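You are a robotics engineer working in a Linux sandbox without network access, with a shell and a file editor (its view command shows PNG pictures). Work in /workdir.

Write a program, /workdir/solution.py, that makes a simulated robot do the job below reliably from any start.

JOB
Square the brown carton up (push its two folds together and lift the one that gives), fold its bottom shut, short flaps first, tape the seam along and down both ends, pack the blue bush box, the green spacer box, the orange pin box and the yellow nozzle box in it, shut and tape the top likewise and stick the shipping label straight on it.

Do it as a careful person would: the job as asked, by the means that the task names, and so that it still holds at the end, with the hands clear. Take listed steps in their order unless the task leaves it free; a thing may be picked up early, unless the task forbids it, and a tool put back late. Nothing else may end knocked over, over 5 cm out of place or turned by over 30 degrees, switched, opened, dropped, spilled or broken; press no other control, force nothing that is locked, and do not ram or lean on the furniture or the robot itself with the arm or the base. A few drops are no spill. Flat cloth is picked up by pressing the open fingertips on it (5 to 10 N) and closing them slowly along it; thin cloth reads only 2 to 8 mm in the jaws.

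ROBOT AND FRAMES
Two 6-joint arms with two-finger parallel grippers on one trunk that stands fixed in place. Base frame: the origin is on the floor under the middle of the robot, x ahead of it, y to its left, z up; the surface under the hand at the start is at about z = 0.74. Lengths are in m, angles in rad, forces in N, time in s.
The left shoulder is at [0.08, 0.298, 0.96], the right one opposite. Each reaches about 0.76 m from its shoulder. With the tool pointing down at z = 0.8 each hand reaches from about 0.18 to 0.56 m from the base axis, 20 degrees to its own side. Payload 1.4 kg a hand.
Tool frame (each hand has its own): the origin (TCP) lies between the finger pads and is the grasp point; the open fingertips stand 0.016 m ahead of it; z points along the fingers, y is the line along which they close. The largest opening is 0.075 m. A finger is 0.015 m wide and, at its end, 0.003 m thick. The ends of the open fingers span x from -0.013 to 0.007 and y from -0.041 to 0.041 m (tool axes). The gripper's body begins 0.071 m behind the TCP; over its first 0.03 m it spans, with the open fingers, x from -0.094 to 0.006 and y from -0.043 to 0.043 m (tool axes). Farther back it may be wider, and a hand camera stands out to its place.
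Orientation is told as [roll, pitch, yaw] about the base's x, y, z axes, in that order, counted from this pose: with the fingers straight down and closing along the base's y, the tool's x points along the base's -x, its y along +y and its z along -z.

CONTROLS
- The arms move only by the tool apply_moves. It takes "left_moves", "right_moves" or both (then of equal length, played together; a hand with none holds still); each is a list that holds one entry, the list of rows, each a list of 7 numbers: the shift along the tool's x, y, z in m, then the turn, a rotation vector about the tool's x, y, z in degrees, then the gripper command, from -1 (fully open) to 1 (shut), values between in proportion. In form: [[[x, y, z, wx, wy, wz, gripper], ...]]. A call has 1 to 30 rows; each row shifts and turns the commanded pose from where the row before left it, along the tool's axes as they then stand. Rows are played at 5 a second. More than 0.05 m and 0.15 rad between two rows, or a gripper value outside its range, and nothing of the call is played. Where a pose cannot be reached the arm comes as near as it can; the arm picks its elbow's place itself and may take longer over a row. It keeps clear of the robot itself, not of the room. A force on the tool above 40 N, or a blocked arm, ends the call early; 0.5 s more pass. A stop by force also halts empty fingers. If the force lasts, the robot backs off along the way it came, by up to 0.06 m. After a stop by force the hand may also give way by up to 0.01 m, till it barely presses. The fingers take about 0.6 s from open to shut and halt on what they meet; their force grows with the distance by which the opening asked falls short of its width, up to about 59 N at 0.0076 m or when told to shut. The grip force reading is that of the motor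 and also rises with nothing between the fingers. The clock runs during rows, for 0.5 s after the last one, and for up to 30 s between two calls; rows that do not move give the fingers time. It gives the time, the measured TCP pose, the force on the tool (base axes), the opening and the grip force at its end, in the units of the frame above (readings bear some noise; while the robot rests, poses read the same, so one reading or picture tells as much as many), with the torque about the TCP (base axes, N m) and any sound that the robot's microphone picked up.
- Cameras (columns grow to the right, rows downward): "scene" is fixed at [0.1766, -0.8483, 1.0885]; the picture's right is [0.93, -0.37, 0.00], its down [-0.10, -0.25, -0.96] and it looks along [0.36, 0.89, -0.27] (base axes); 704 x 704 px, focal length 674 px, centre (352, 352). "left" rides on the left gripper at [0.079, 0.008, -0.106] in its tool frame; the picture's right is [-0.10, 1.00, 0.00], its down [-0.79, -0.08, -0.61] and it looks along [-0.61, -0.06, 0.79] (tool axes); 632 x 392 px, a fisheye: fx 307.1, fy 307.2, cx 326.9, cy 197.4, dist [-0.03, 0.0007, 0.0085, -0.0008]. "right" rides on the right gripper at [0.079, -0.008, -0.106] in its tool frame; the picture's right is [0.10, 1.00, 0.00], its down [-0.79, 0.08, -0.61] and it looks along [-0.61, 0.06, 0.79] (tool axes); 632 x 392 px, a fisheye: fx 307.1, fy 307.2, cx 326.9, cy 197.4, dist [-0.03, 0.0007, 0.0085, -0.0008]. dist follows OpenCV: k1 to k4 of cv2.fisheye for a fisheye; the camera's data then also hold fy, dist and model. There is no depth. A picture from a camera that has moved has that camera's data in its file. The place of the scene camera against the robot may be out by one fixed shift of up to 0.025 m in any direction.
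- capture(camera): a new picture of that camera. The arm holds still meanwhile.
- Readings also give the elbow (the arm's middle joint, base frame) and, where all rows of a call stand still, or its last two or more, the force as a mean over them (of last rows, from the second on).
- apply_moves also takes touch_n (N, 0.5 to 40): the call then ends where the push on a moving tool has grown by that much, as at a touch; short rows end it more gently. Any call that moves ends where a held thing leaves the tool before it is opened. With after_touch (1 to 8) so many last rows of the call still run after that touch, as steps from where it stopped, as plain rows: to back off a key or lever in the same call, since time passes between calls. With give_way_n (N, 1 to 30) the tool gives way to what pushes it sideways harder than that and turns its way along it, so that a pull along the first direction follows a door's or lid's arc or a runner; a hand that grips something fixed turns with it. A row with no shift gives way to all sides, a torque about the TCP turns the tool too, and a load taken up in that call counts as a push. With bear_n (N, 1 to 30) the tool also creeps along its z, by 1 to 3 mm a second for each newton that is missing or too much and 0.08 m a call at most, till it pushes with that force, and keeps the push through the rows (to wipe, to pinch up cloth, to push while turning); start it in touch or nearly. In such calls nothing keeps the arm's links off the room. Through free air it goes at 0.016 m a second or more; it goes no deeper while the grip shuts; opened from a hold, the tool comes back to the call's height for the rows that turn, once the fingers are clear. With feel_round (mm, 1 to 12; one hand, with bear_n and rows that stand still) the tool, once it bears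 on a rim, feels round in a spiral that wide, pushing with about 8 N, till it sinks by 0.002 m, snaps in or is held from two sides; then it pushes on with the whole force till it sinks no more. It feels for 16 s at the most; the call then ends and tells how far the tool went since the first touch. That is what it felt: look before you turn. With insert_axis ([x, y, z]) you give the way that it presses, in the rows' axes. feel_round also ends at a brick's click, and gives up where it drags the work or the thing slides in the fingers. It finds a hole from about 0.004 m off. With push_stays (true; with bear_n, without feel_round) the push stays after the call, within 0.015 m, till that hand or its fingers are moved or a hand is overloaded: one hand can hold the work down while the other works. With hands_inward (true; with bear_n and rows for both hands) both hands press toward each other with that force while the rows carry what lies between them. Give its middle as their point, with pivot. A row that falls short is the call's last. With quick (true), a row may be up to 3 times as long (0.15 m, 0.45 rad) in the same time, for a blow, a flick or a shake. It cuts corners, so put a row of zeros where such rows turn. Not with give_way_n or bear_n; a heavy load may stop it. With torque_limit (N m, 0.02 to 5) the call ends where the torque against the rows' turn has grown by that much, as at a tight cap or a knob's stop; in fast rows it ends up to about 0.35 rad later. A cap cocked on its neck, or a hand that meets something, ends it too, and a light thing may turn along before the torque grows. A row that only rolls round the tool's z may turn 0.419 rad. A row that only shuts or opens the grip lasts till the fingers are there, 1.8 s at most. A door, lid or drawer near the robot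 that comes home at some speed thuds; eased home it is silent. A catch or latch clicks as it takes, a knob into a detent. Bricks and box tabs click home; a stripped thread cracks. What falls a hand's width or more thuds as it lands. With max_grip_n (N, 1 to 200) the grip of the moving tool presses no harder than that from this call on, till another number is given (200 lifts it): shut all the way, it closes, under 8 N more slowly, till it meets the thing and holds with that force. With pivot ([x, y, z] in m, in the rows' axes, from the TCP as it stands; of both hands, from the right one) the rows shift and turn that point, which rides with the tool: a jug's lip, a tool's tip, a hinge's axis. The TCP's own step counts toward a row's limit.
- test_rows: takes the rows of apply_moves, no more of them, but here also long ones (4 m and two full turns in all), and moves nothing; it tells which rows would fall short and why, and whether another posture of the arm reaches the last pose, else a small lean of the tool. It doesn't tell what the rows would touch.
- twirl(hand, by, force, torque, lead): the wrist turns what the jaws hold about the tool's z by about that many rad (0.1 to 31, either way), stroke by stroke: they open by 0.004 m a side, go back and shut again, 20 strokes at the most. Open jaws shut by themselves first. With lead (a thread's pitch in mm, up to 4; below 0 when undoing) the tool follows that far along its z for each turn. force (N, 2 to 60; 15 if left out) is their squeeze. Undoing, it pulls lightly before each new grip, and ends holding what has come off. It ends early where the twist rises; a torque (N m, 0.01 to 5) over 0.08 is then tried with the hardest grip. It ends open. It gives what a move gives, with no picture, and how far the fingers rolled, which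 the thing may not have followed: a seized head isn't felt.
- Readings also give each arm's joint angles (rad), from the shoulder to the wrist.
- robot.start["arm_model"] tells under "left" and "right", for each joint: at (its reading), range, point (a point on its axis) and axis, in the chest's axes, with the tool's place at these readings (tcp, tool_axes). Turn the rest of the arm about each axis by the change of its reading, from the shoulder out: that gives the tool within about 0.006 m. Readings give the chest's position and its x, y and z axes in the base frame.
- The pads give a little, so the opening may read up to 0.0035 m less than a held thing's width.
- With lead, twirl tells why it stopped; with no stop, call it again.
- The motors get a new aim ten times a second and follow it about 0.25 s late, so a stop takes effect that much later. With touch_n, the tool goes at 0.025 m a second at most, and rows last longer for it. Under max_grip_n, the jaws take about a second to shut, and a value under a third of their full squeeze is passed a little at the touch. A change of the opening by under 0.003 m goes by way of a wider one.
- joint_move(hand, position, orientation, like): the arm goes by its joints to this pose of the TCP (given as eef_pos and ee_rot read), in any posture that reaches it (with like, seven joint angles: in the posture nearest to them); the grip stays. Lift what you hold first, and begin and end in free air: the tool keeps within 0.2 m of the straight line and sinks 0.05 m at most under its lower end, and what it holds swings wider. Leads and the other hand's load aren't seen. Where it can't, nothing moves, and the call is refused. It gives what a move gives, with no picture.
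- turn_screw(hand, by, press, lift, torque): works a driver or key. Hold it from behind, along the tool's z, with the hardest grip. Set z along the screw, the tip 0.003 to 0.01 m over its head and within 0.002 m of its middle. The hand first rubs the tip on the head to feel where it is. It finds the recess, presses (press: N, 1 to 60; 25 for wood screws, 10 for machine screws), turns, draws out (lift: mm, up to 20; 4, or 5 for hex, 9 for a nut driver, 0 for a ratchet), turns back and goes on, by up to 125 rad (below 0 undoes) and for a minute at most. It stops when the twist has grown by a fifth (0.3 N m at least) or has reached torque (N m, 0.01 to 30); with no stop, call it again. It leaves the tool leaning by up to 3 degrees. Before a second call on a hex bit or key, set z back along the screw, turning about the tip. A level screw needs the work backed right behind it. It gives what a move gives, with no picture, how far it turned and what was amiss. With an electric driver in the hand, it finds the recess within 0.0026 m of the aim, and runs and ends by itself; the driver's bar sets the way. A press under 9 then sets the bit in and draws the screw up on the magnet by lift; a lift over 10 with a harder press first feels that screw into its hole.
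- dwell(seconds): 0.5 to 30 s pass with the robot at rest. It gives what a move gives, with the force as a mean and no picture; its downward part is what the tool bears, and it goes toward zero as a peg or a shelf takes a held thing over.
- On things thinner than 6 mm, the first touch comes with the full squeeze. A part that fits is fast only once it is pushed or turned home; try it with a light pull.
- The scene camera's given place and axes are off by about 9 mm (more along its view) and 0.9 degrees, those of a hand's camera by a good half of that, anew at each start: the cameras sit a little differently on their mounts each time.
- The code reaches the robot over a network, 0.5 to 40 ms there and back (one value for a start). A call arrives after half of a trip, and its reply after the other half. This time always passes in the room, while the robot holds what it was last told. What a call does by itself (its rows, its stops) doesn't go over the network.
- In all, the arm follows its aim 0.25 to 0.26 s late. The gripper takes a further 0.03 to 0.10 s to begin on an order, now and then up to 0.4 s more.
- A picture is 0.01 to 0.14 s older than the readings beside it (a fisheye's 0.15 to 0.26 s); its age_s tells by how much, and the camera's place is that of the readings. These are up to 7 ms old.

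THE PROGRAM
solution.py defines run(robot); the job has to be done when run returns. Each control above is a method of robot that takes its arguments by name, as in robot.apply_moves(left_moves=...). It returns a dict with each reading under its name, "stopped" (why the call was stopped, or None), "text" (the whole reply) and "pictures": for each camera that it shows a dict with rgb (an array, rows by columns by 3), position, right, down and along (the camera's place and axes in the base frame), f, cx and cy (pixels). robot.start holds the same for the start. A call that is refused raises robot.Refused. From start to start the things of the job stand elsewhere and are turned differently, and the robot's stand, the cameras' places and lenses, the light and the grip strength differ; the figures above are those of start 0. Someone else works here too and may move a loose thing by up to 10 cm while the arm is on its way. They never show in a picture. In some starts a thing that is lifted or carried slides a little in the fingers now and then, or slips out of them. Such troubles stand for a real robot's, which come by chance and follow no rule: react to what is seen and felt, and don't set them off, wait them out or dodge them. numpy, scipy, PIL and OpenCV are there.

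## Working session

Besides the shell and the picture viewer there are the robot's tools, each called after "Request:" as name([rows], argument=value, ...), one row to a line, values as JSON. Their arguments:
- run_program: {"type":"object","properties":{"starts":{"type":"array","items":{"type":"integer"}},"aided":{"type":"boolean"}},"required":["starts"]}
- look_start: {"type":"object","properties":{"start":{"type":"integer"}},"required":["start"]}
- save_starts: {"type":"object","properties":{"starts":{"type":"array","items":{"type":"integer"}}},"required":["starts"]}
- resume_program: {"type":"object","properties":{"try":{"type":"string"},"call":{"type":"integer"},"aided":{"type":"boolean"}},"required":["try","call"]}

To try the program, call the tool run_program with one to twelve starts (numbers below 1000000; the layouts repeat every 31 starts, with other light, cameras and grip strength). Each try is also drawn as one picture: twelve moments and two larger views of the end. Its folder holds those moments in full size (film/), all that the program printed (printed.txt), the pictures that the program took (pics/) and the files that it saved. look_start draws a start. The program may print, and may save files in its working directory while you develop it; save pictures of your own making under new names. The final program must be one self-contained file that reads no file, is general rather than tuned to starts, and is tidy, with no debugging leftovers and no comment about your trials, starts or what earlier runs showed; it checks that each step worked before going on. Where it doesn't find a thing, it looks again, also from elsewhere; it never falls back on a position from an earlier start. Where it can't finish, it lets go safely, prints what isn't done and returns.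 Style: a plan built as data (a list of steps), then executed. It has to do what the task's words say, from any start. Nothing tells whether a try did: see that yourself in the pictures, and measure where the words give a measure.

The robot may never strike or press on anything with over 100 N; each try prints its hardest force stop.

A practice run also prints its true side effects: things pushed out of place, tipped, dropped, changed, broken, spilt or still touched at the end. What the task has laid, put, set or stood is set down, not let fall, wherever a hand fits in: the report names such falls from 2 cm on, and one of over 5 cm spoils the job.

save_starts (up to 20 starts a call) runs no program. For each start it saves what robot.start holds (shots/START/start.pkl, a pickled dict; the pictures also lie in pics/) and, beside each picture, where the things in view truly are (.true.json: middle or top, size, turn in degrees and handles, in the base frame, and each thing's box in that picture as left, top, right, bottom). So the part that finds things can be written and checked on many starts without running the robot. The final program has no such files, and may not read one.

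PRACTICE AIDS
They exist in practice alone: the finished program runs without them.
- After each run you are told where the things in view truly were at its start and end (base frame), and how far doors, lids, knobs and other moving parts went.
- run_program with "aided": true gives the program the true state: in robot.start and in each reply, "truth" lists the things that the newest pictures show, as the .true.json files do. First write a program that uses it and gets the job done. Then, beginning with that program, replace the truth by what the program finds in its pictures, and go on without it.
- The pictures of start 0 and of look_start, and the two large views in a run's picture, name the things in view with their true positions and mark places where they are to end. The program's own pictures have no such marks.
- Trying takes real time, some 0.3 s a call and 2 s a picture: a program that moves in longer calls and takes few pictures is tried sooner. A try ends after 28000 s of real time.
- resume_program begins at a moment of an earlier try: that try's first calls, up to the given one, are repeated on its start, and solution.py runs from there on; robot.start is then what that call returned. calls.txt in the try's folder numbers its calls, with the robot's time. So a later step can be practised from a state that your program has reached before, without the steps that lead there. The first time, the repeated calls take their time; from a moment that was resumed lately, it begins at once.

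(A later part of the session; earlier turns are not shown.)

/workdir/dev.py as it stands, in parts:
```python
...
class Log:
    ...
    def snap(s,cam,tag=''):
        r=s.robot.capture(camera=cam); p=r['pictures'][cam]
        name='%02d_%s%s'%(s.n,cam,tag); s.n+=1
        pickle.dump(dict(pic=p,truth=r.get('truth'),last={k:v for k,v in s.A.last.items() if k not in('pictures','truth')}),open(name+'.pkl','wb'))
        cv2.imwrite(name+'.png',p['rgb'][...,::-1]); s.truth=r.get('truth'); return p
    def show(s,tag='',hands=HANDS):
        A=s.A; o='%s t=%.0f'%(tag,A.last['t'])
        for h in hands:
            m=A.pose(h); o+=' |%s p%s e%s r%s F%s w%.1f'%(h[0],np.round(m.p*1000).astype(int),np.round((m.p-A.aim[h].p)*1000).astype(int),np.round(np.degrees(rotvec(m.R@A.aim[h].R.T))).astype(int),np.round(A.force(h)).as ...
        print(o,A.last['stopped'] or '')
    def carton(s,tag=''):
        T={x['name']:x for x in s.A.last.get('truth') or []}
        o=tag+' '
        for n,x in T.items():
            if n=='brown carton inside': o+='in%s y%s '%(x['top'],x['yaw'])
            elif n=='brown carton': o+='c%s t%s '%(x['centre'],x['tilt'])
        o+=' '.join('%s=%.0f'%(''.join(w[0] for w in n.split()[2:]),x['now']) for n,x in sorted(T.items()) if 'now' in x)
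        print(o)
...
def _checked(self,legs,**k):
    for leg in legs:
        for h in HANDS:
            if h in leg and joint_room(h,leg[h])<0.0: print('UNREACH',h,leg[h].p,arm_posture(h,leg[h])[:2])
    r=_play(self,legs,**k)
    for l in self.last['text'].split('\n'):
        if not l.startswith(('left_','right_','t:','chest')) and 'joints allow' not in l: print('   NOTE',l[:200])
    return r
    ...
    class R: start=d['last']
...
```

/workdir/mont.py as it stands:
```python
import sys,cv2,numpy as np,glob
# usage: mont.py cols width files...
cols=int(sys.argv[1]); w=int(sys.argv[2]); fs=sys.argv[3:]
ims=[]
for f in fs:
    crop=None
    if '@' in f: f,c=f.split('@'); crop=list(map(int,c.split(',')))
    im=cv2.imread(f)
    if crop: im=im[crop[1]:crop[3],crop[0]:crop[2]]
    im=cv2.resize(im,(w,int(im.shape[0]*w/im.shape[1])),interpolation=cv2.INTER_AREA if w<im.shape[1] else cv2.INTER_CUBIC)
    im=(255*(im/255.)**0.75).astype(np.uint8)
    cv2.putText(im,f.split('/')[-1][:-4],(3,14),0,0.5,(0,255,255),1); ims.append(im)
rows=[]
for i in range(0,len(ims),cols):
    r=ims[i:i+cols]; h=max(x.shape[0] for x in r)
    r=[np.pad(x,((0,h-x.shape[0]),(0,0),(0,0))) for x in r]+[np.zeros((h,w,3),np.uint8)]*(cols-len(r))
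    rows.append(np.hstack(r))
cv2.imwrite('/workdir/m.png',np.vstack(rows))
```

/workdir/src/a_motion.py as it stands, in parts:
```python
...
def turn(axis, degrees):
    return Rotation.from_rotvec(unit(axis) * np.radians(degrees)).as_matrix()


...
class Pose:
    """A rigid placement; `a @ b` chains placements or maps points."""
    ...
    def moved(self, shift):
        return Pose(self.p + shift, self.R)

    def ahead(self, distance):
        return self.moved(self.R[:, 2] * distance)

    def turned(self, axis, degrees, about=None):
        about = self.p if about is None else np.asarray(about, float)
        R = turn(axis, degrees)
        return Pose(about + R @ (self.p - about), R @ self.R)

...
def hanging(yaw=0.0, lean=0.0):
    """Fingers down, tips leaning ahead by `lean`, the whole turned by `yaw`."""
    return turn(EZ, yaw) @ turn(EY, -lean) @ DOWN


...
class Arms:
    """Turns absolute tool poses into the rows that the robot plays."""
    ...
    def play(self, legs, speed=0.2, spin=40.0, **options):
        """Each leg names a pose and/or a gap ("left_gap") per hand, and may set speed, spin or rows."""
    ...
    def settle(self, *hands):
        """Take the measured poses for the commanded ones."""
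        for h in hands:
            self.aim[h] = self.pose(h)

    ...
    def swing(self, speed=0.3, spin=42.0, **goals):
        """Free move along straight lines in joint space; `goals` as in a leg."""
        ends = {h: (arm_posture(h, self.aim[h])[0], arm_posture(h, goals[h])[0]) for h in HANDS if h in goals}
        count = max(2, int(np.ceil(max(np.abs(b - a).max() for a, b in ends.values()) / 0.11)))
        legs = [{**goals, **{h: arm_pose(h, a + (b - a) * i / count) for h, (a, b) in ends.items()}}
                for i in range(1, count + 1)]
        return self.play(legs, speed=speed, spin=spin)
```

Request:
run_program(starts=[0], aided=true)

```text
start 0: the program ran to its end; ended at 26 s after 15 calls; force stops 0; side effects: none; picture: runs/007_start0/film.png
truly, at the start (base frame, m): brown carton middle [0.45, -0.045, 0.742], turned -90.0 degrees; blue bush box middle [0.367, 0.144, 0.759], turned -154.0 degrees; brown carton inside top [0.405, -0.045, 0.828], turned -90.0 degrees; green spacer box middle [0.307, 0.296, 0.757], turned -155.0 degrees; orange pin box middle [0.516, 0.154, 0.755], turned 67.0 degrees; yellow nozzle box middle [0.435, 0.281, 0.758], turned -174.0 degrees; shipping label middle [0.62, 0.205, 0.815], turned -90.0 degrees; brown carton front bottom flap middle [0.356, -0.045, 0.742], turned to 0.0 degrees (shut 90.0, open 0.0); brown carton left bottom flap middle [0.36, -0.01, 0.749], turned to 0.0 degrees (shut 90.0, open 0.0); brown carton back bottom flap middle [0.356, -0.215, 0.752], turned to 0.0 degrees (shut 90.0, open 0.0); brown carton left wall middle [0.45, -0.01, 0.749], turned to 2.0 degrees (shut 90.0, open 0.0); brown carton right bottom flap middle [0.36, -0.25, 0.745], turned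 to -0.0 degrees (shut 90.0, open 0.0); brown carton back wall middle [0.45, -0.215, 0.752], turned to 178.0 degrees (shut 90.0, open 0.0); notes bin middle [0.52, 0.415, 0.802], turned -90.0 degrees; brown carton right wall middle [0.45, -0.25, 0.745], turned to 2.0 degrees (shut 90.0, open 0.0); brown carton left top flap middle [0.54, -0.01, 0.749], turned to 0.0 degrees (shut 90.0, open 0.0)
truly, at the end (base frame, m): brown carton middle [0.461, -0.042, 0.742], turned -85.0 degrees; blue bush box middle [0.367, 0.144, 0.759], turned -154.0 degrees; brown carton inside top [0.417, -0.046, 0.828], turned -85.0 degrees; green spacer box middle [0.307, 0.296, 0.757], turned -155.0 degrees; orange pin box middle [0.516, 0.154, 0.755], turned 67.0 degrees; yellow nozzle box middle [0.435, 0.281, 0.758], turned -174.0 degrees; shipping label middle [0.62, 0.205, 0.815], turned -90.0 degrees; brown carton left wall middle [0.458, -0.006, 0.757], turned to 7.6 degrees (shut 90.0, open 0.0); brown carton left bottom flap middle [0.369, -0.014, 0.757], turned to -0.0 degrees (shut 90.0, open 0.0); brown carton back wall middle [0.476, -0.21, 0.768], turned to 172.4 degrees (shut 90.0, open 0.0); brown carton back bottom flap middle [0.382, -0.218, 0.768], turned to 0.0 degrees (shut 90.0, open 0.0); brown carton left top flap middle [0.548, 0.002, 0.757], turned to -0.0 degrees (shut 90.0, open 0.0); brown carton right wall middle [0.479, -0.246, 0.753], turned to 7.6 degrees (shut 90.0, open 0.0); brown carton right bottom flap middle [0.389, -0.253, 0.753], turned to -0.0 degrees (shut 90.0, open 0.0); brown carton front bottom flap middle [0.368, -0.05, 0.742], turned to 0.5 degrees (shut 90.0, open 0.0); brown carton front top flap middle [0.555, -0.034, 0.742], turned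 to 0.6 degrees (shut 90.0, open 0.0)
truly, parts that move: brown carton front bottom flap turns from 90 (shut) to 0 (open) degrees: 0 at the start, 0 to 0.5 on the way, 0.5 at the end; brown carton left bottom flap turns from 90 (shut) to 0 (open) degrees: 0 at the start, 0 to 0 on the way, -0 at the end; brown carton back bottom flap turns from 90 (shut) to 0 (open) degrees: 0 at the start, 0 to 0 on the way, 0 at the end; brown carton left wall turns from 90 (shut) to 0 (open) degrees: 2 at the start, 2 to 7.6 on the way, 7.6 at the end; brown carton right bottom flap turns from 90 (shut) to 0 (open) degrees: -0 at the start, -0 to -0 on the way, -0 at the end; brown carton back wall turns from 90 (shut) to 0 (open) degrees: 178 at the start, 172.4 to 178 on the way, 172.4 at the end; brown carton right wall turns from 90 (shut) to 0 (open) degrees: 2 at the start, 2 to 7.6 on the way, 7.6 at the end; brown carton left top flap turns from 90 (shut) to 0 (open) degrees: 0 at the start, 0 to 0 on the way, -0 at the end
 t=4 |l p[439  90 758] e[1 0 1] r[0 0 0] F[1 1 1] w0.0 |r p[ 440 -355  757] e[1 1 1] r[0 0 0] F[0 1 4] w0.0 
 t=5 |l p[439  68 757] e[0 5 1] r[1 0 0] F[-2  5  2] w0.0 |r p[ 439 -339  755] e[ 0 -4 -1] r[-1  0  0] F[ 0 -4  2] w0.0 
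 c[0.45, -0.047, 0.742] t0 in[0.405, -0.047, 0.828] y-90.0 bbf=0 bw=178 lbf=0 ltf=0 lw=2 rbf=-0 rtf=-0 rw=2
 t=7 |l p[439  69 757] e[1 3 1] r[1 0 0] F[3 0 4] w0.0 |r p[ 440 -340  776] e[ 1 -7 -3] r[-2  0  0] F[ 0 -2 -1] w0.0 
 c[0.451, -0.046, 0.748] t3 in[0.406, -0.042, 0.835] y-90.0 bw=178 fbf=0 lbf=0 ltf=0 lw=2 rbf=-0 rtf=-0 rw=2
 t=9 |l p[440  77 757] e[1 5 1] r[1 0 0] F[2 3 5] w0.0 |r p[ 448 -317  851] e[  9 -27 -12] r[-8 -3  2] F[  3 -14   2] w0.0 
 c[0.453, -0.036, 0.77] t14 in[0.408, -0.016, 0.854] y-88.0 bbf=0 bw=178 fbf=0 lbf=0 ltf=0 lw=2 rbf=-0 rtf=-0 rw=2
   NOTE stops so far: 1
   NOTE stopped in row 9 (right hand): the arm was blocked (hand on something outside); the commanded pose is now the measured one
 t=11 |l p[438  96 756] e[0 0 0] r[0 0 0] F[-1  0  3] w0.0 |r p[ 470 -284  883] e[0 0 0] r[0 0 0] F[-2  0  0] w0.0 stopped in row 9 (right hand): the arm was blocked (hand on something outside); the commanded pose is now the measured one
 c[0.461, -0.042, 0.742] t0 in[0.417, -0.046, 0.828] y-85.0 bbf=0 bw=172 fbf=0 lbf=-0 ltf=-0 lw=8 rbf=-0 rtf=-0 rw=8
   NOTE stops so far: 1
 c[0.461, -0.042, 0.742] t0 in[0.417, -0.046, 0.828] y-85.0 bbf=0 bw=172 fbf=0 ftf=1 lbf=-0 ltf=-0 lw=8 rbf=-0 rw=8
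   NOTE stops so far: 1
 t=18 |l p[436  95 752] e[-2 17 -1] r[4 2 1] F[ 1 16 18] w0.0 |r p[ 438 -106  901] e[-1  5  6] r[2 1 0] F[ 0 -1 -1] w0.0 
 c[0.461, -0.042, 0.742] t0 in[0.417, -0.046, 0.828] y-85.0 bbf=0 btf=0 bw=172 fbf=0 ftf=1 lbf=-0 ltf=-0 lw=8 rw=8
   NOTE stops so far: 1
 c[0.461, -0.042, 0.742] t0 in[0.417, -0.046, 0.828] y-85.0 bbf=0 bw=172 fbf=0 ftf=1 lbf=-0 ltf=-0 lw=8 rbf=-0 rw=8
 c[0.461, -0.042, 0.742] t0 in[0.417, -0.046, 0.828] y-85.0 bbf=0 bw=172 fbf=0 ftf=1 lbf=-0 ltf=-0 lw=8 rbf=-0 rw=8
```

```bash
cd /workdir; sed -i "s/'t:','chest'))/'t:','chest','stops so'))/" dev.py; cat > solution.py <<'E'
import sys; sys.path.insert(0,'/workdir')
from dev import *
def tip(p,R): return Pose(p,R).ahead(-0.016)
def run(robot):
    A=Arms(robot); L=Log(robot,A)
    RL=lambda t:turn(EX,-t)@hanging(0,5); RR=lambda t:turn(EX,t)@hanging(0,5)
    X=.44
    A.swing(left=tip([X,.087,.82],RL(10)),right=tip([X,-.35,.82],RR(20)),left_gap=0,right_gap=0)
    A.play([dict(left=tip([X,.087,.739],RL(10)),right=tip([X,-.35,.741],RR(20)))],speed=.08)
    A.play([dict(left=tip([X,.06,.739],RL(12)),right=tip([X,-.33,.741],RR(22)))],speed=.03); L.show(); L.carton()
    for i in range(1,8):
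        A.play([dict(left=tip([X,.06-.005*i,.739],RL(12+1.5*i)),right=tip([X,-.33+.005*i,.75+.003*i],RR(22+1.5*i)))],speed=.03); L.show(); L.carton()
        a=[x['now'] for x in A.last['truth'] if x['name'].endswith('right wall')][0]
        if a>10: break
    L.snap('scene')
    def at(a,r=.158): 
        return dict(left=tip([X,.065,.741],RL(min(30,max(15,a-60)))),right=tip([X,-.169-r*np.cos(np.radians(a)),.738+r*np.sin(np.radians(a))],RR(min(35,20+a))))
    A.play([at(a) for a in (25,35,45)],speed=.08); L.show(); L.carton(); L.snap('scene')
    A.play([at(a) for a in (60,75,90)],speed=.08); L.show(); L.carton(); L.snap('scene')
    A.play([at(a) for a in (75,60,45)],speed=.08); L.carton(); L.snap('scene')
    A.play([at(a) for a in (60,75,90,105,115)],speed=.08); L.show(); L.carton(); L.snap('scene')
    A.play([at(a) for a in (105,90,75,60)],speed=.08); L.carton(); L.snap('scene')
    A.last=robot.dwell(seconds=5); L.carton()
E
```

```text
(no output)
```

Request:
run_program(starts=[0], aided=true)

```text
start 0: the program ran to its end; ended at 30 s after 22 calls; force stops 0; side effects: pk carton is still touched; picture: runs/008_start0/film.png
truly, at the start (base frame, m): brown carton middle [0.45, -0.045, 0.742], turned -90.0 degrees; blue bush box middle [0.367, 0.144, 0.759], turned -154.0 degrees; brown carton inside top [0.405, -0.045, 0.828], turned -90.0 degrees; green spacer box middle [0.307, 0.296, 0.757], turned -155.0 degrees; orange pin box middle [0.516, 0.154, 0.755], turned 67.0 degrees; yellow nozzle box middle [0.435, 0.281, 0.758], turned -174.0 degrees; shipping label middle [0.62, 0.205, 0.815], turned -90.0 degrees; brown carton front bottom flap middle [0.356, -0.045, 0.742], turned to 0.0 degrees (shut 90.0, open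 0.0); brown carton left bottom flap middle [0.36, -0.01, 0.749], turned to 0.0 degrees (shut 90.0, open 0.0); brown carton back bottom flap middle [0.356, -0.215, 0.752], turned to 0.0 degrees (shut 90.0, open 0.0); brown carton left wall middle [0.45, -0.01, 0.749], turned to 2.0 degrees (shut 90.0, open 0.0); brown carton right bottom flap middle [0.36, -0.25, 0.745], turned to -0.0 degrees (shut 90.0, open 0.0); brown carton back wall middle [0.45, -0.215, 0.752], turned to 178.0 degrees (shut 90.0, open 0.0); notes bin middle [0.52, 0.415, 0.802], turned -90.0 degrees; brown carton right wall middle [0.45, -0.25, 0.745], turned to 2.0 degrees (shut 90.0, open 0.0); brown carton left top flap middle [0.54, -0.01, 0.749], turned to 0.0 degrees (shut 90.0, open 0.0)
truly, at the end (base frame, m): brown carton middle [0.463, -0.026, 0.742], turned -84.0 degrees; blue bush box middle [0.367, 0.144, 0.759], turned -154.0 degrees; brown carton inside top [0.419, -0.031, 0.828], turned -84.0 degrees; green spacer box middle [0.307, 0.296, 0.757], turned -155.0 degrees; orange pin box middle [0.516, 0.154, 0.755], turned 67.0 degrees; yellow nozzle box middle [0.435, 0.281, 0.758], turned -174.0 degrees; shipping label middle [0.62, 0.205, 0.815], turned -90.0 degrees; brown carton left wall middle [0.46, 0.009, 0.749], turned to 2.0 degrees (shut 90.0, open 0.0); brown carton left bottom flap middle [0.37, -0.001, 0.748], turned to 0.3 degrees (shut 90.0, open 0.0); brown carton left top flap middle [0.549, 0.018, 0.748], turned to 0.3 degrees (shut 90.0, open 0.0); brown carton front bottom flap middle [0.37, -0.036, 0.742], turned to 0.0 degrees (shut 90.0, open 0.0); brown carton right bottom flap middle [0.395, -0.24, 0.745], turned to -0.1 degrees (shut 90.0, open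 0.0); brown carton back bottom flap middle [0.388, -0.205, 0.751], turned to 0.4 degrees (shut 90.0, open 0.0); brown carton right wall middle [0.485, -0.23, 0.745], turned to 2.0 degrees (shut 90.0, open 0.0); brown carton back wall middle [0.481, -0.195, 0.752], turned to 178.0 degrees (shut 90.0, open 0.0); brown carton front top flap middle [0.557, -0.016, 0.742], turned to 0.0 degrees (shut 90.0, open 0.0)
truly, parts that move: brown carton front bottom flap turns from 90 (shut) to 0 (open) degrees: 0 at the start, 0 to 0 on the way, 0 at the end; brown carton left bottom flap turns from 90 (shut) to 0 (open) degrees: 0 at the start, 0 to 0.3 on the way, 0.3 at the end; brown carton back bottom flap turns from 90 (shut) to 0 (open) degrees: 0 at the start, 0 to 0.4 on the way, 0.4 at the end; brown carton left wall turns from 90 (shut) to 0 (open) degrees: 2 at the start, 2 to 2 on the way, 2 at the end; brown carton right bottom flap turns from 90 (shut) to 0 (open) degrees: -0 at the start, -0.1 to -0 on the way, -0.1 at the end; brown carton back wall turns from 90 (shut) to 0 (open) degrees: 178 at the start, 178 to 178 on the way, 178 at the end; brown carton right wall turns from 90 (shut) to 0 (open) degrees: 2 at the start, 2 to 2 on the way, 2 at the end; brown carton left top flap turns from 90 (shut) to 0 (open) degrees: 0 at the start, 0 to 0.3 on the way, 0.3 at the end
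bf=-0 rtf=-0 rw=2
 t=8 |l p[437  70 756] e[-2 20  2] r[5 0 0] F[-1  9 11] w0.0 |r p[ 442 -337  768] e[  3 -15  -5] r[-4 -1  1] F[-2 -4  0] w0.0 
 c[0.451, -0.044, 0.744] t1 in[0.407, -0.043, 0.831] y-89.0 bw=178 fbf=0 lbf=0 ltf=0 lw=2 rbf=-0 rtf=-0 rw=2
 t=9 |l p[436  69 755] e[-2 24  1] r[6 0 0] F[ 0 12 14] w0.0 |r p[ 443 -336  768] e[  4 -19  -8] r[-6 -1  1] F[ 3 -6 -1] w0.0 
 c[0.452, -0.044, 0.744] t1 in[0.407, -0.043, 0.831] y-89.0 bw=178 fbf=0 lbf=0 ltf=0 lw=2 rbf=-0 rtf=-0 rw=2
 t=10 |l p[436  69 755] e[-2 28  1] r[7 0 0] F[ 0 13 15] w0.0 |r p[ 444 -336  770] e[  5 -23  -9] r[-7 -2  1] F[-3 -8  1] w0.0 
 c[0.452, -0.044, 0.745] t2 in[0.407, -0.042, 0.832] y-89.0 bw=178 fbf=0 lbf=0 ltf=0 lw=2 rbf=-0 rtf=-0 rw=2
 t=10 |l p[436  68 754] e[-3 32  1] r[8 0 0] F[ 4 14 22] w0.0 |r p[ 444 -335  770] e[  6 -27 -12] r[-8 -2  1] F[-1 -8  0] w0.0 
 c[0.452, -0.044, 0.745] t2 in[0.408, -0.042, 0.832] y-89.0 bw=178 fbf=0 lbf=0 ltf=0 lw=2 rbf=-0 rtf=-0 rw=2
 t=11 |l p[436  68 754] e[-3 37  0] r[9 0 0] F[ 1 18 23] w0.0 |r p[ 446 -334  771] e[  7 -31 -14] r[-9 -2  2] F[  2 -12  -1] w0.0 
 c[0.453, -0.044, 0.745] t2 in[0.408, -0.042, 0.832] y-89.0 bw=178 fbf=0 lbf=0 ltf=0 lw=2 rbf=-0 rtf=-0 rw=2
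 t=13 |l p[438  76 757] e[-1  7  0] r[2 0 0] F[0 4 5] w0.0 |r p[ 450 -320  849] e[ 11 -30 -14] r[-9 -4  2] F[  1 -14   1] w0.0 
 c[0.454, -0.037, 0.768] t13 in[0.409, -0.02, 0.853] y-88.0 bw=178 fbf=0 lbf=0 ltf=0 lw=2 rbf=-0 rtf=-0 rw=2
   NOTE stopped in row 9 (right hand): the arm was blocked (hand on something outside); the commanded pose is now the measured one
 t=16 |l p[437  96 757] e[0 0 0] r[0 0 0] F[0 2 2] w0.0 |r p[ 471 -290  882] e[0 0 0] r[0 0 0] F[-4  1 -1] w0.0 stopped in row 9 (right hand): the arm was blocked (hand on something outside); the commanded pose is now the measured one
 c[0.463, -0.022, 0.742] t0 in[0.419, -0.027, 0.829] y-84.0 bbf=0 bw=178 fbf=-0 ftf=-0 lbf=0 ltf=0 lw=2 rbf=-0 rw=2
 c[0.463, -0.026, 0.742] t0 in[0.419, -0.03, 0.829] y-84.0 bbf=0 bw=178 fbf=0 ftf=0 lbf=0 ltf=0 lw=2 rbf=-0 rw=2
 t=22 |l p[435  91 753] e[-3 18 -2] r[5 1 1] F[ 1 16 18] w0.0 |r p[ 438 -104  905] e[-1  7 10] r[3 0 0] F[-2 -1  0] w0.0 
 c[0.463, -0.026, 0.742] t0 in[0.419, -0.031, 0.829] y-84.0 bbf=0 bw=178 fbf=0 ftf=0 lbf=0 ltf=0 lw=2 rbf=-0 rw=2
 c[0.463, -0.026, 0.742] t0 in[0.419, -0.031, 0.829] y-84.0 bbf=0 bw=178 fbf=0 ftf=0 lbf=0 ltf=0 lw=2 rbf=-0 rw=2
 c[0.463, -0.026, 0.742] t0 in[0.419, -0.031, 0.828] y-84.0 bbf=0 bw=178 fbf=0 ftf=0 lbf=0 ltf=0 lw=2 rbf=-0 rw=2
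```

```bash
cd /workdir; cat > solution.py <<'E'
import sys; sys.path.insert(0,'/workdir')
from dev import *
def tip(p,R,y=0): return Pose(p-R@vec(0,y,.016),R)
def run(robot):
    A=Arms(robot); L=Log(robot,A)
    RL=lambda t:turn(EX,-t)@hanging(0,2); RR=lambda t:turn(EX,t)@hanging(0,2)
    X=.425; g=.016
    ang=lambda:[x['now'] for x in A.last['truth'] if x['name'].endswith('right wall')][0]
    A.swing(left=tip([X,.087,.82],RL(25)),right=tip([X,-.345,.82],RR(25),g/2+.003),left_gap=0,right_gap=g)
    A.play([dict(left=tip([X,.087,.739],RL(25)),right=tip([X,-.345,.750],RR(25),g/2+.003))],speed=.08); L.show()
    l=tip([X,.068,.739],RL(25)); r=tip([X,-.33,.750],RR(25),g/2+.003)
    A.play([dict(left=l,right=r)],speed=.03); L.show(); L.carton(); L.snap('right');L.snap('left')
    for i in range(1,9):
        s=A.play([dict(left=l.turned(EX,-3*i,l@WRIST).moved([0,-.003*i,-.000*i]),right=r.turned(EX,3*i,r@WRIST).moved([0,.003*i,.002*i]))],speed=.03); L.show(str(ang()))
        if ang()>10 or s: break
    L.snap('scene');L.carton()
    if ang()<4: return
    def at(a,r=.158): 
        return dict(left=tip([X,.068,.741],RL(25)),right=tip([X,-.167-r*np.cos(np.radians(a)),.738+r*np.sin(np.radians(a))],RR(min(35,20+a)),g/2+.003))
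    A.play([at(a) for a in (max(ang(),30),max(ang(),45))],speed=.08); L.show(); L.carton(); L.snap('scene')
    A.play([at(a) for a in (60,75,90)],speed=.08); L.show(); L.carton(); L.snap('scene')
    A.play([at(a) for a in (75,60,45)],speed=.08); L.carton(); L.snap('scene')
E
```

```text
(no output)
```

Request:
run_program(starts=[0], aided=true)

```text
start 0: the program ran to its end; ended at 22 s after 20 calls; force stops 0; side effects: pk carton back is still touched; picture: runs/009_start0/film.png
truly, at the start (base frame, m): brown carton middle [0.45, -0.045, 0.742], turned -90.0 degrees; blue bush box middle [0.367, 0.144, 0.759], turned -154.0 degrees; brown carton inside top [0.405, -0.045, 0.828], turned -90.0 degrees; green spacer box middle [0.307, 0.296, 0.757], turned -155.0 degrees; orange pin box middle [0.516, 0.154, 0.755], turned 67.0 degrees; yellow nozzle box middle [0.435, 0.281, 0.758], turned -174.0 degrees; shipping label middle [0.62, 0.205, 0.815], turned -90.0 degrees; brown carton front bottom flap middle [0.356, -0.045, 0.742], turned to 0.0 degrees (shut 90.0, open 0.0); brown carton left bottom flap middle [0.36, -0.01, 0.749], turned to 0.0 degrees (shut 90.0, open 0.0); brown carton back bottom flap middle [0.356, -0.215, 0.752], turned to 0.0 degrees (shut 90.0, open 0.0); brown carton left wall middle [0.45, -0.01, 0.749], turned to 2.0 degrees (shut 90.0, open 0.0); brown carton right bottom flap middle [0.36, -0.25, 0.745], turned to -0.0 degrees (shut 90.0, open 0.0); brown carton back wall middle [0.45, -0.215, 0.752], turned to 178.0 degrees (shut 90.0, open 0.0); notes bin middle [0.52, 0.415, 0.802], turned -90.0 degrees; brown carton right wall middle [0.45, -0.25, 0.745], turned to 2.0 degrees (shut 90.0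, open 0.0); brown carton left top flap middle [0.54, -0.01, 0.749], turned to 0.0 degrees (shut 90.0, open 0.0)
truly, at the end (base frame, m): brown carton middle [0.448, -0.036, 0.742], turned -90.0 degrees; blue bush box middle [0.367, 0.144, 0.759], turned -154.0 degrees; brown carton inside top [0.404, -0.037, 0.828], turned -90.0 degrees; green spacer box middle [0.307, 0.296, 0.757], turned -155.0 degrees; orange pin box middle [0.516, 0.154, 0.755], turned 67.0 degrees; yellow nozzle box middle [0.435, 0.281, 0.758], turned -174.0 degrees; shipping label middle [0.62, 0.205, 0.815], turned -90.0 degrees; brown carton left wall middle [0.448, 0.014, 0.792], turned to 33.1 degrees (shut 90.0, open 0.0); brown carton right wall middle [0.449, -0.229, 0.789], turned to 33.1 degrees (shut 90.0, open 0.0); brown carton left bottom flap middle [0.358, 0.013, 0.792], turned to 0.0 degrees (shut 90.0, open 0.0); brown carton right bottom flap middle [0.359, -0.229, 0.788], turned to -0.0 degrees (shut 90.0, open 0.0); brown carton back wall middle [0.449, -0.179, 0.838], turned to 146.9 degrees (shut 90.0, open 0.0); brown carton back bottom flap middle [0.355, -0.179, 0.838], turned to 0.0 degrees (shut 90.0, open 0.0); brown carton left top flap middle [0.538, 0.014, 0.791], turned to 1.1 degrees (shut 90.0, open 0.0); brown carton front bottom flap middle [0.354, -0.037, 0.742], turned to 0.2 degrees (shut 90.0, open 0.0); brown carton right top flap middle [0.539, -0.228, 0.788], turned to 0.0 degrees (shut 90.0, open 0.0)
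truly, parts that move: brown carton front bottom flap turns from 90 (shut) to 0 (open) degrees: 0 at the start, 0 to 0.2 on the way, 0.2 at the end; brown carton left bottom flap turns from 90 (shut) to 0 (open) degrees: 0 at the start, 0 to 0 on the way, 0 at the end; brown carton back bottom flap turns from 90 (shut) to 0 (open) degrees: 0 at the start, 0 to 0 on the way, 0 at the end; brown carton left wall turns from 90 (shut) to 0 (open) degrees: 2 at the start, 2 to 88 on the way, 33.1 at the end; brown carton right bottom flap turns from 90 (shut) to 0 (open) degrees: -0 at the start, -0 to -0 on the way, -0 at the end; brown carton back wall turns from 90 (shut) to 0 (open) degrees: 178 at the start, 92.1 to 178 on the way, 146.9 at the end; brown carton right wall turns from 90 (shut) to 0 (open) degrees: 2 at the start, 2 to 87.9 on the way, 33.1 at the end; brown carton left top flap turns from 90 (shut) to 0 (open) degrees: 0 at the start, 0 to 1.1 on the way, 1.1 at the end
 t=4 |l p[426  94 755] e[1 0 1] r[0 0 0] F[1 2 3] w0.0 |r p[ 423 -357  766] e[-1  5  7] r[1 0 0] F[ 0  0 11] w15.6 
 t=6 |l p[425  87 755] e[ 0 12  1] r[3 0 0] F[0 8 7] w0.0 |r p[ 423 -344  762] e[-2  3  2] r[1 0 0] F[ 0 -1  2] w15.9 
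 c[0.45, -0.045, 0.742] t0 in[0.405, -0.045, 0.829] y-90.0 bbf=0 bw=178 lbf=0 ltf=0 lw=2 rbf=-0 rtf=-0 rw=2
2.0 t=7 |l p[425  68 757] e[0 4 0] r[1 0 0] F[2 2 2] w0.0 |r p[ 424 -339  765] e[-1 -3 -1] r[-1  0  0] F[ 2 -3  0] w16.1 
2.0 t=8 |l p[424  66 757] e[ 0 13 -5] r[3 0 0] F[-4  7  3] w0.0 |r p[ 428 -338  766] e[  3 -13  -6] r[-4 -1  1] F[ 0 -6  0] w16.4 
2.0 t=9 |l p[424  63 758] e[ 0 20 -9] r[6 0 0] F[ 2 10  2] w0.0 |r p[ 430 -338  768] e[  6 -23 -11] r[-7 -2  2] F[  3 -10  -1] w16.6 
2.2 t=10 |l p[424  61 758] e[ -1  28 -14] r[8 0 0] F[ 2 13  4] w0.0 |r p[ 433 -338  769] e[  8 -33 -17] r[-10  -3   2] F[  3 -14  -1] w17.0 
2.8 t=11 |l p[423  59 758] e[ -1  36 -19] r[11  0  1] F[ 5 17  6] w0.0 |r p[ 435 -337  770] e[ 10 -42 -23] r[-13  -4   3] F[  3 -17   0] w17.2 
3.7 t=13 |l p[422  56 758] e[ -3  42 -25] r[13  0  1] F[ 0 24  6] w0.0 |r p[ 438 -337  773] e[ 14 -52 -28] r[-16  -5   4] F[ -2 -20   1] w17.5 
3.9 t=14 |l p[422  53 758] e[ -3  49 -31] r[15  0  2] F[ 5 26  9] w0.0 |r p[ 441 -337  774] e[ 16 -61 -35] r[-19  -7   4] F[  0 -24   1] w17.8 
4.5 t=15 |l p[421  50 759] e[ -4  55 -37] r[17  1  2] F[ 3 30  8] w0.0 |r p[ 446 -338  776] e[ 21 -71 -42] r[-22  -9   5] F[  5 -28   1] w18.1 
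 c[0.455, -0.062, 0.742] t0 in[0.411, -0.065, 0.828] y-86.0 bbf=0 bw=176 lbf=0 ltf=0 lw=4 rbf=-0 rtf=-0 rw=4
 t=17 |l p[422  79 756] e[-2  4  1] r[1 1 0] F[-1  5  5] w0.0 |r p[ 427 -316  847] e[  2 -19 -10] r[-5 -2  2] F[  4 -11   0] w16.5 
 c[0.449, -0.039, 0.761] t9 in[0.404, -0.026, 0.847] y-89.0 bbf=0 bw=173 fbf=0 lbf=0 ltf=0 lw=7 rbf=-0 rtf=0 rw=7
 t=20 |l p[423  83 755] e[-2  9  0] r[2 0 0] F[-1  7  6] w0.0 |r p[ 425 -171  925] e[ 1 14 22] r[ 6  1 -1] F[ 1 -3 19] w15.1 
 c[0.449, -0.038, 0.743] t1 in[0.404, -0.039, 0.83] y-89.0 bbf=0 bw=92 fbf=0 lbf=0 ltf=0 lw=88 rbf=-0 rtf=0 rw=88
 c[0.448, -0.036, 0.742] t0 in[0.404, -0.037, 0.828] y-90.0 bbf=0 bw=147 fbf=0 lbf=0 ltf=1 lw=33 rbf=-0 rtf=0 rw=33
```

```bash
cd /workdir/runs/009_start0; python3 ../../mont.py 3 600 00_right.png 01_left.png 02_scene.png@150,250,704,620 03_scene.png@150,150,704,620 04_scene.png@150,150,704,620 05_scene.png@150,150,704,620; cat calls.txt | tail -8
```

```text
13 14.9 s apply_moves
14 15.0 s capture
15 17.3 s apply_moves
16 17.4 s capture
17 19.8 s apply_moves
18 19.8 s capture
19 22.2 s apply_moves
20 22.2 s capture
```

View /workdir/m.png

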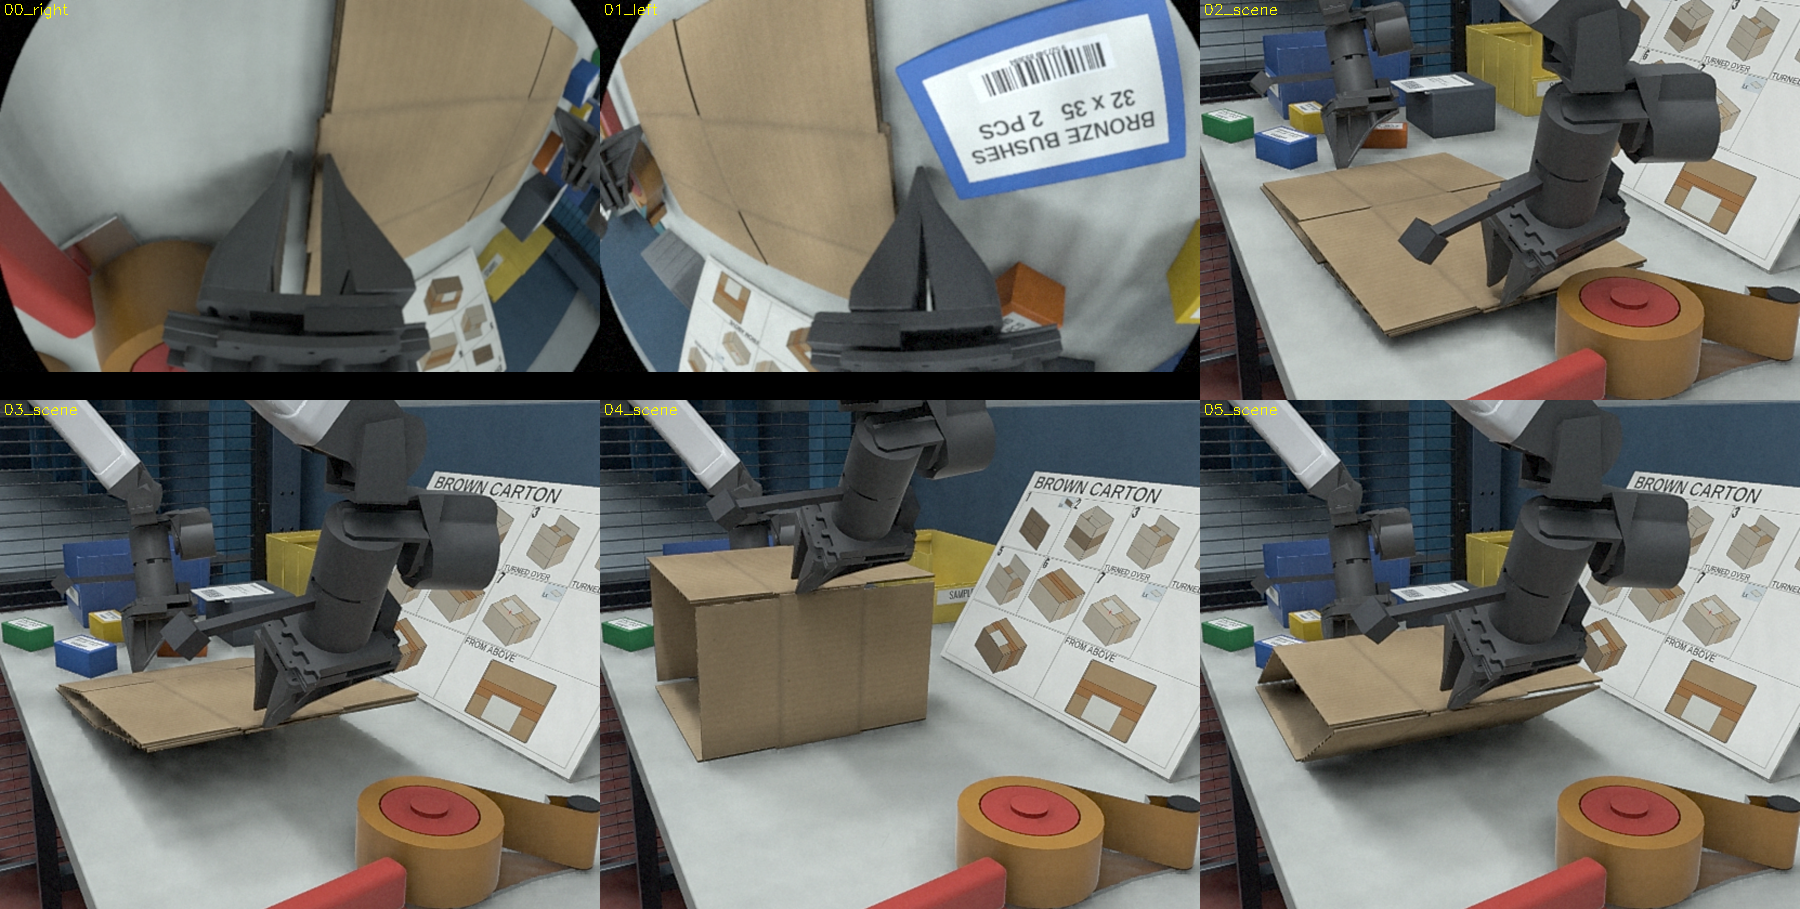

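```bash
cd /workdir; cat > solution.py <<'E'
import sys; sys.path.insert(0,'/workdir')
from dev import *
def tip(p,R,y=0): return Pose(p-R@vec(0,y,.016),R)
def run(robot):
    A=Arms(robot); L=Log(robot,A)
    A.play([dict(right=A.aim['right'].moved([0,0,.05]),left=A.aim['left'].moved([0,.015,.02]))],speed=.05); A.settle(*HANDS); L.carton('released')
    A.last=robot.dwell(seconds=4); L.carton(); L.snap('scene')
    T={x['name']:x for x in L.truth}; a=np.radians(T['brown carton right wall']['now']); c=T['brown carton']['centre']
    ztop=.7435+.17*np.sin(a)+.0035; yt=c[1]-.17*np.cos(a)
    A.go('left',A.aim['left'].moved([0,0,.19]).turned(EY,-15))
    A.swing(left=tip([.45,yt+.05,ztop+.03],hanging(-20,20)),right=tip([.34,yt-.03,ztop+.03],hanging(0,20)),right_gap=0)
    # top long flap: fold by pushing with the right tip
    def fl(b,r=.06): return tip([.398-r*np.cos(np.radians(b))-.003*np.sin(np.radians(b)),yt-.06,ztop-r*np.sin(np.radians(b))],hanging(0,20+b*.45))
    A.go('left',tip([.45,yt+.09,ztop+.0],hanging(-20,20)))
    for top in (30,60,90,120):
        A.go('right',*[fl(b) for b in range(0,top+1,15)],speed=.08); L.carton('at %d'%top)
        A.go('right',*[fl(b) for b in range(top,-16,-15)],speed=.08); L.carton('back')
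        L.snap('scene')
    A.last=robot.dwell(seconds=4); L.carton()
E
```

```text
(no output)
```

Request:
resume_program(try="009_start0", call=18, aided=true)

```text
start 0: the program ran to its end; ended at 54 s after 19 calls; force stops 0; side effects: none; picture: runs/010_start0/film.png
truly, at the start (base frame, m): brown carton middle [0.45, -0.045, 0.742], turned -90.0 degrees; blue bush box middle [0.367, 0.144, 0.759], turned -154.0 degrees; brown carton inside top [0.405, -0.045, 0.828], turned -90.0 degrees; green spacer box middle [0.307, 0.296, 0.757], turned -155.0 degrees; orange pin box middle [0.516, 0.154, 0.755], turned 67.0 degrees; yellow nozzle box middle [0.435, 0.281, 0.758], turned -174.0 degrees; shipping label middle [0.62, 0.205, 0.815], turned -90.0 degrees; brown carton front bottom flap middle [0.356, -0.045, 0.742], turned to 0.0 degrees (shut 90.0, open 0.0); brown carton left bottom flap middle [0.36, -0.01, 0.749], turned to 0.0 degrees (shut 90.0, open 0.0); brown carton back bottom flap middle [0.356, -0.215, 0.752], turned to 0.0 degrees (shut 90.0, open 0.0); brown carton left wall middle [0.45, -0.01, 0.749], turned to 2.0 degrees (shut 90.0, open 0.0); brown carton right bottom flap middle [0.36, -0.25, 0.745], turned to -0.0 degrees (shut 90.0, open 0.0); brown carton back wall middle [0.45, -0.215, 0.752], turned to 178.0 degrees (shut 90.0, open 0.0); notes bin middle [0.52, 0.415, 0.802], turned -90.0 degrees; brown carton right wall middle [0.45, -0.25, 0.745], turned to 2.0 degrees (shut 90.0, open 0.0); brown carton left top flap middle [0.54, -0.01, 0.749], turned to 0.0 degrees (shut 90.0, open 0.0)
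truly, at the end (base frame, m): brown carton middle [0.457, -0.055, 0.742], turned -88.0 degrees; blue bush box middle [0.367, 0.144, 0.759], turned -154.0 degrees; brown carton inside top [0.413, -0.057, 0.828], turned -88.0 degrees; green spacer box middle [0.307, 0.296, 0.757], turned -155.0 degrees; orange pin box middle [0.516, 0.154, 0.755], turned 67.0 degrees; yellow nozzle box middle [0.435, 0.281, 0.758], turned -174.0 degrees; shipping label middle [0.62, 0.205, 0.815], turned -90.0 degrees; brown carton back bottom flap middle [0.37, -0.224, 0.786], turned to 0.6 degrees (shut 90.0, open 0.0); brown carton right bottom flap middle [0.375, -0.262, 0.762], turned to -0.0 degrees (shut 90.0, open 0.0); brown carton left wall middle [0.456, -0.018, 0.766], turned to 14.0 degrees (shut 90.0, open 0.0); brown carton left bottom flap middle [0.366, -0.021, 0.766], turned to 0.0 degrees (shut 90.0, open 0.0); brown carton front bottom flap middle [0.364, -0.059, 0.742], turned to 0.2 degrees (shut 90.0, open 0.0); brown carton back wall middle [0.464, -0.22, 0.787], turned to 166.0 degrees (shut 90.0, open 0.0); brown carton right wall middle [0.465, -0.258, 0.762], turned to 14.0 degrees (shut 90.0, open 0.0); brown carton left top flap middle [0.546, -0.014, 0.766], turned to 0.5 degrees (shut 90.0, open 0.0); brown carton front top flap middle [0.551, -0.052, 0.742], turned to 0.3 degrees (shut 90.0, open 0.0)
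truly, parts that move: brown carton front bottom flap turns from 90 (shut) to 0 (open) degrees: 0 at the start, 0 to 0.2 on the way, 0.2 at the end; brown carton left bottom flap turns from 90 (shut) to 0 (open) degrees: 0 at the start, 0 to 0 on the way, 0 at the end; brown carton back bottom flap turns from 90 (shut) to 0 (open) degrees: 0 at the start, 0 to 0.6 on the way, 0.6 at the end; brown carton left wall turns from 90 (shut) to 0 (open) degrees: 2 at the start, 2 to 88 on the way, 14 at the end; brown carton right bottom flap turns from 90 (shut) to 0 (open) degrees: -0 at the start, -0 to -0 on the way, -0 at the end; brown carton back wall turns from 90 (shut) to 0 (open) degrees: 178 at the start, 92.1 to 178 on the way, 166 at the end; brown carton right wall turns from 90 (shut) to 0 (open) degrees: 2 at the start, 2 to 87.9 on the way, 14 at the end; brown carton left top flap turns from 90 (shut) to 0 (open) degrees: 0 at the start, 0 to 1.1 on the way, 0.5 at the end
released c[0.448, -0.074, 0.742] t0 in[0.403, -0.071, 0.828] y-93.0 bbf=0 btf=0 bw=114 fbf=0 lbf=0 ltf=1 lw=66 rbf=-0 rw=66
 c[0.448, -0.074, 0.742] t0 in[0.403, -0.071, 0.828] y-93.0 bbf=0 btf=0 bw=143 fbf=0 lbf=0 ltf=1 lw=37 rbf=-0 rw=37
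UNREACH left [ 0.423 -0.106  0.888] (array([0.845, 1.185, 0.342, 1.301, 1.708, 0.499]), np.float64(-0.01966365885091781))
UNREACH left [ 0.412 -0.118  0.878] (array([0.885, 1.256, 0.24 , 1.342, 1.746, 0.509]), np.float64(-0.03000000000000136))
UNREACH left [ 0.445 -0.118  0.865] (array([0.839, 1.292, 0.24 , 1.299, 1.733, 0.465]), np.float64(-0.2808128438825255))
   NOTE left hand out of reach, approached as far as the arm can: row 1 (row 1: the arm can't take that pose from this posture; short by 0.034 m and 0.0 rad)
at 30 c[0.451, -0.068, 0.742] t0 in[0.406, -0.065, 0.828] y-93.0 bbf=0 bw=155 fbf=0 ftf=0 lbf=0 ltf=1 lw=25 rbf=-0 rw=25
back c[0.451, -0.068, 0.742] t0 in[0.406, -0.065, 0.828] y-93.0 bbf=0 bw=155 fbf=0 ftf=0 lbf=0 ltf=1 lw=25 rbf=-0 rw=25
at 60 c[0.456, -0.059, 0.742] t0 in[0.412, -0.059, 0.828] y-90.0 bbf=0 bw=162 fbf=0 ftf=0 lbf=0 ltf=1 lw=18 rbf=-0 rw=18
back c[0.456, -0.059, 0.742] t0 in[0.412, -0.059, 0.828] y-90.0 bbf=0 bw=163 fbf=0 ftf=0 lbf=0 ltf=1 lw=17 rbf=-0 rw=17
at 90 c[0.457, -0.055, 0.742] t0 in[0.413, -0.057, 0.828] y-87.0 bbf=1 bw=166 fbf=0 lbf=0 ltf=0 lw=14 rbf=-0 rtf=0 rw=14
back c[0.457, -0.055, 0.742] t0 in[0.413, -0.057, 0.828] y-87.0 bbf=1 bw=166 fbf=0 ftf=0 lbf=0 ltf=0 lw=14 rbf=-0 rw=14
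UNREACH right [ 0.41  -0.27   0.802] (array([ 0.149,  0.743,  2.9  , -1.79 ,  1.714,  0.041]), np.float64(-0.25386846408553265))
   NOTE right hand out of reach, approached as far as the arm can: row 11 (row 11: joint 4 at its end (1 is at the shoulder); short by 0.013 m and 0.105 rad)
at 120 c[0.457, -0.055, 0.742] t0 in[0.413, -0.057, 0.828] y-87.0 bbf=1 btf=0 bw=166 fbf=0 lbf=0 lw=14 rbf=-0 rtf=0 rw=14
UNREACH right [ 0.41  -0.27   0.802] (array([ 0.149,  0.743,  2.9  , -1.79 ,  1.714,  0.041]), np.float64(-0.25386846408553265))
back c[0.457, -0.055, 0.742] t0 in[0.413, -0.057, 0.828] y-88.0 bbf=1 bw=166 fbf=0 ftf=0 lbf=0 ltf=0 lw=14 rbf=-0 rw=14
 c[0.457, -0.055, 0.742] t0 in[0.413, -0.057, 0.828] y-88.0 bbf=1 bw=166 fbf=0 ftf=0 lbf=0 ltf=0 lw=14 rbf=-0 rw=14
```

```bash
cd /workdir; cat >> dev.py <<'E'
def ang(A,n):
    v=[x['now'] for x in A.last['truth'] if x['name'].endswith(n)]
    return v[0] if v else None
def watch(A,n,ts):
    o=[ang(A,n)]
    for t in ts:
        A.last=A.robot.dwell(seconds=t); o.append(ang(A,n))
    print('watch',n,ts,o)
E
cat > solution.py <<'E'
import sys; sys.path.insert(0,'/workdir')
from dev import *
def run(robot):
    A=Arms(robot); L=Log(robot,A)
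    A.play([dict(right=A.aim['right'].moved([0,0.012,.014]),left=A.aim['left'].moved([0,.02,.05])),dict(left=A.aim['left'].moved([0,.15,.2]))],speed=.1); L.show(); L.carton()
    P=A.aim['right']
    def at(a): return P.moved([0,-.175*np.cos(np.radians(a)),.175*(np.sin(np.radians(a))-1)])
    for a in (100,110,120,130):
        A.go('right',at(a),speed=.08); L.show(str(ang(A,'right wall')),['right'])
    L.snap('scene')
    A.go('right',A.aim['right'].moved([0,0,.1]),speed=.24)
    watch(A,'right wall',[.5,.5,.5,.5,1,1,2,2,4,8]); L.carton(); L.snap('scene')
E
```

```text
(no output)
```

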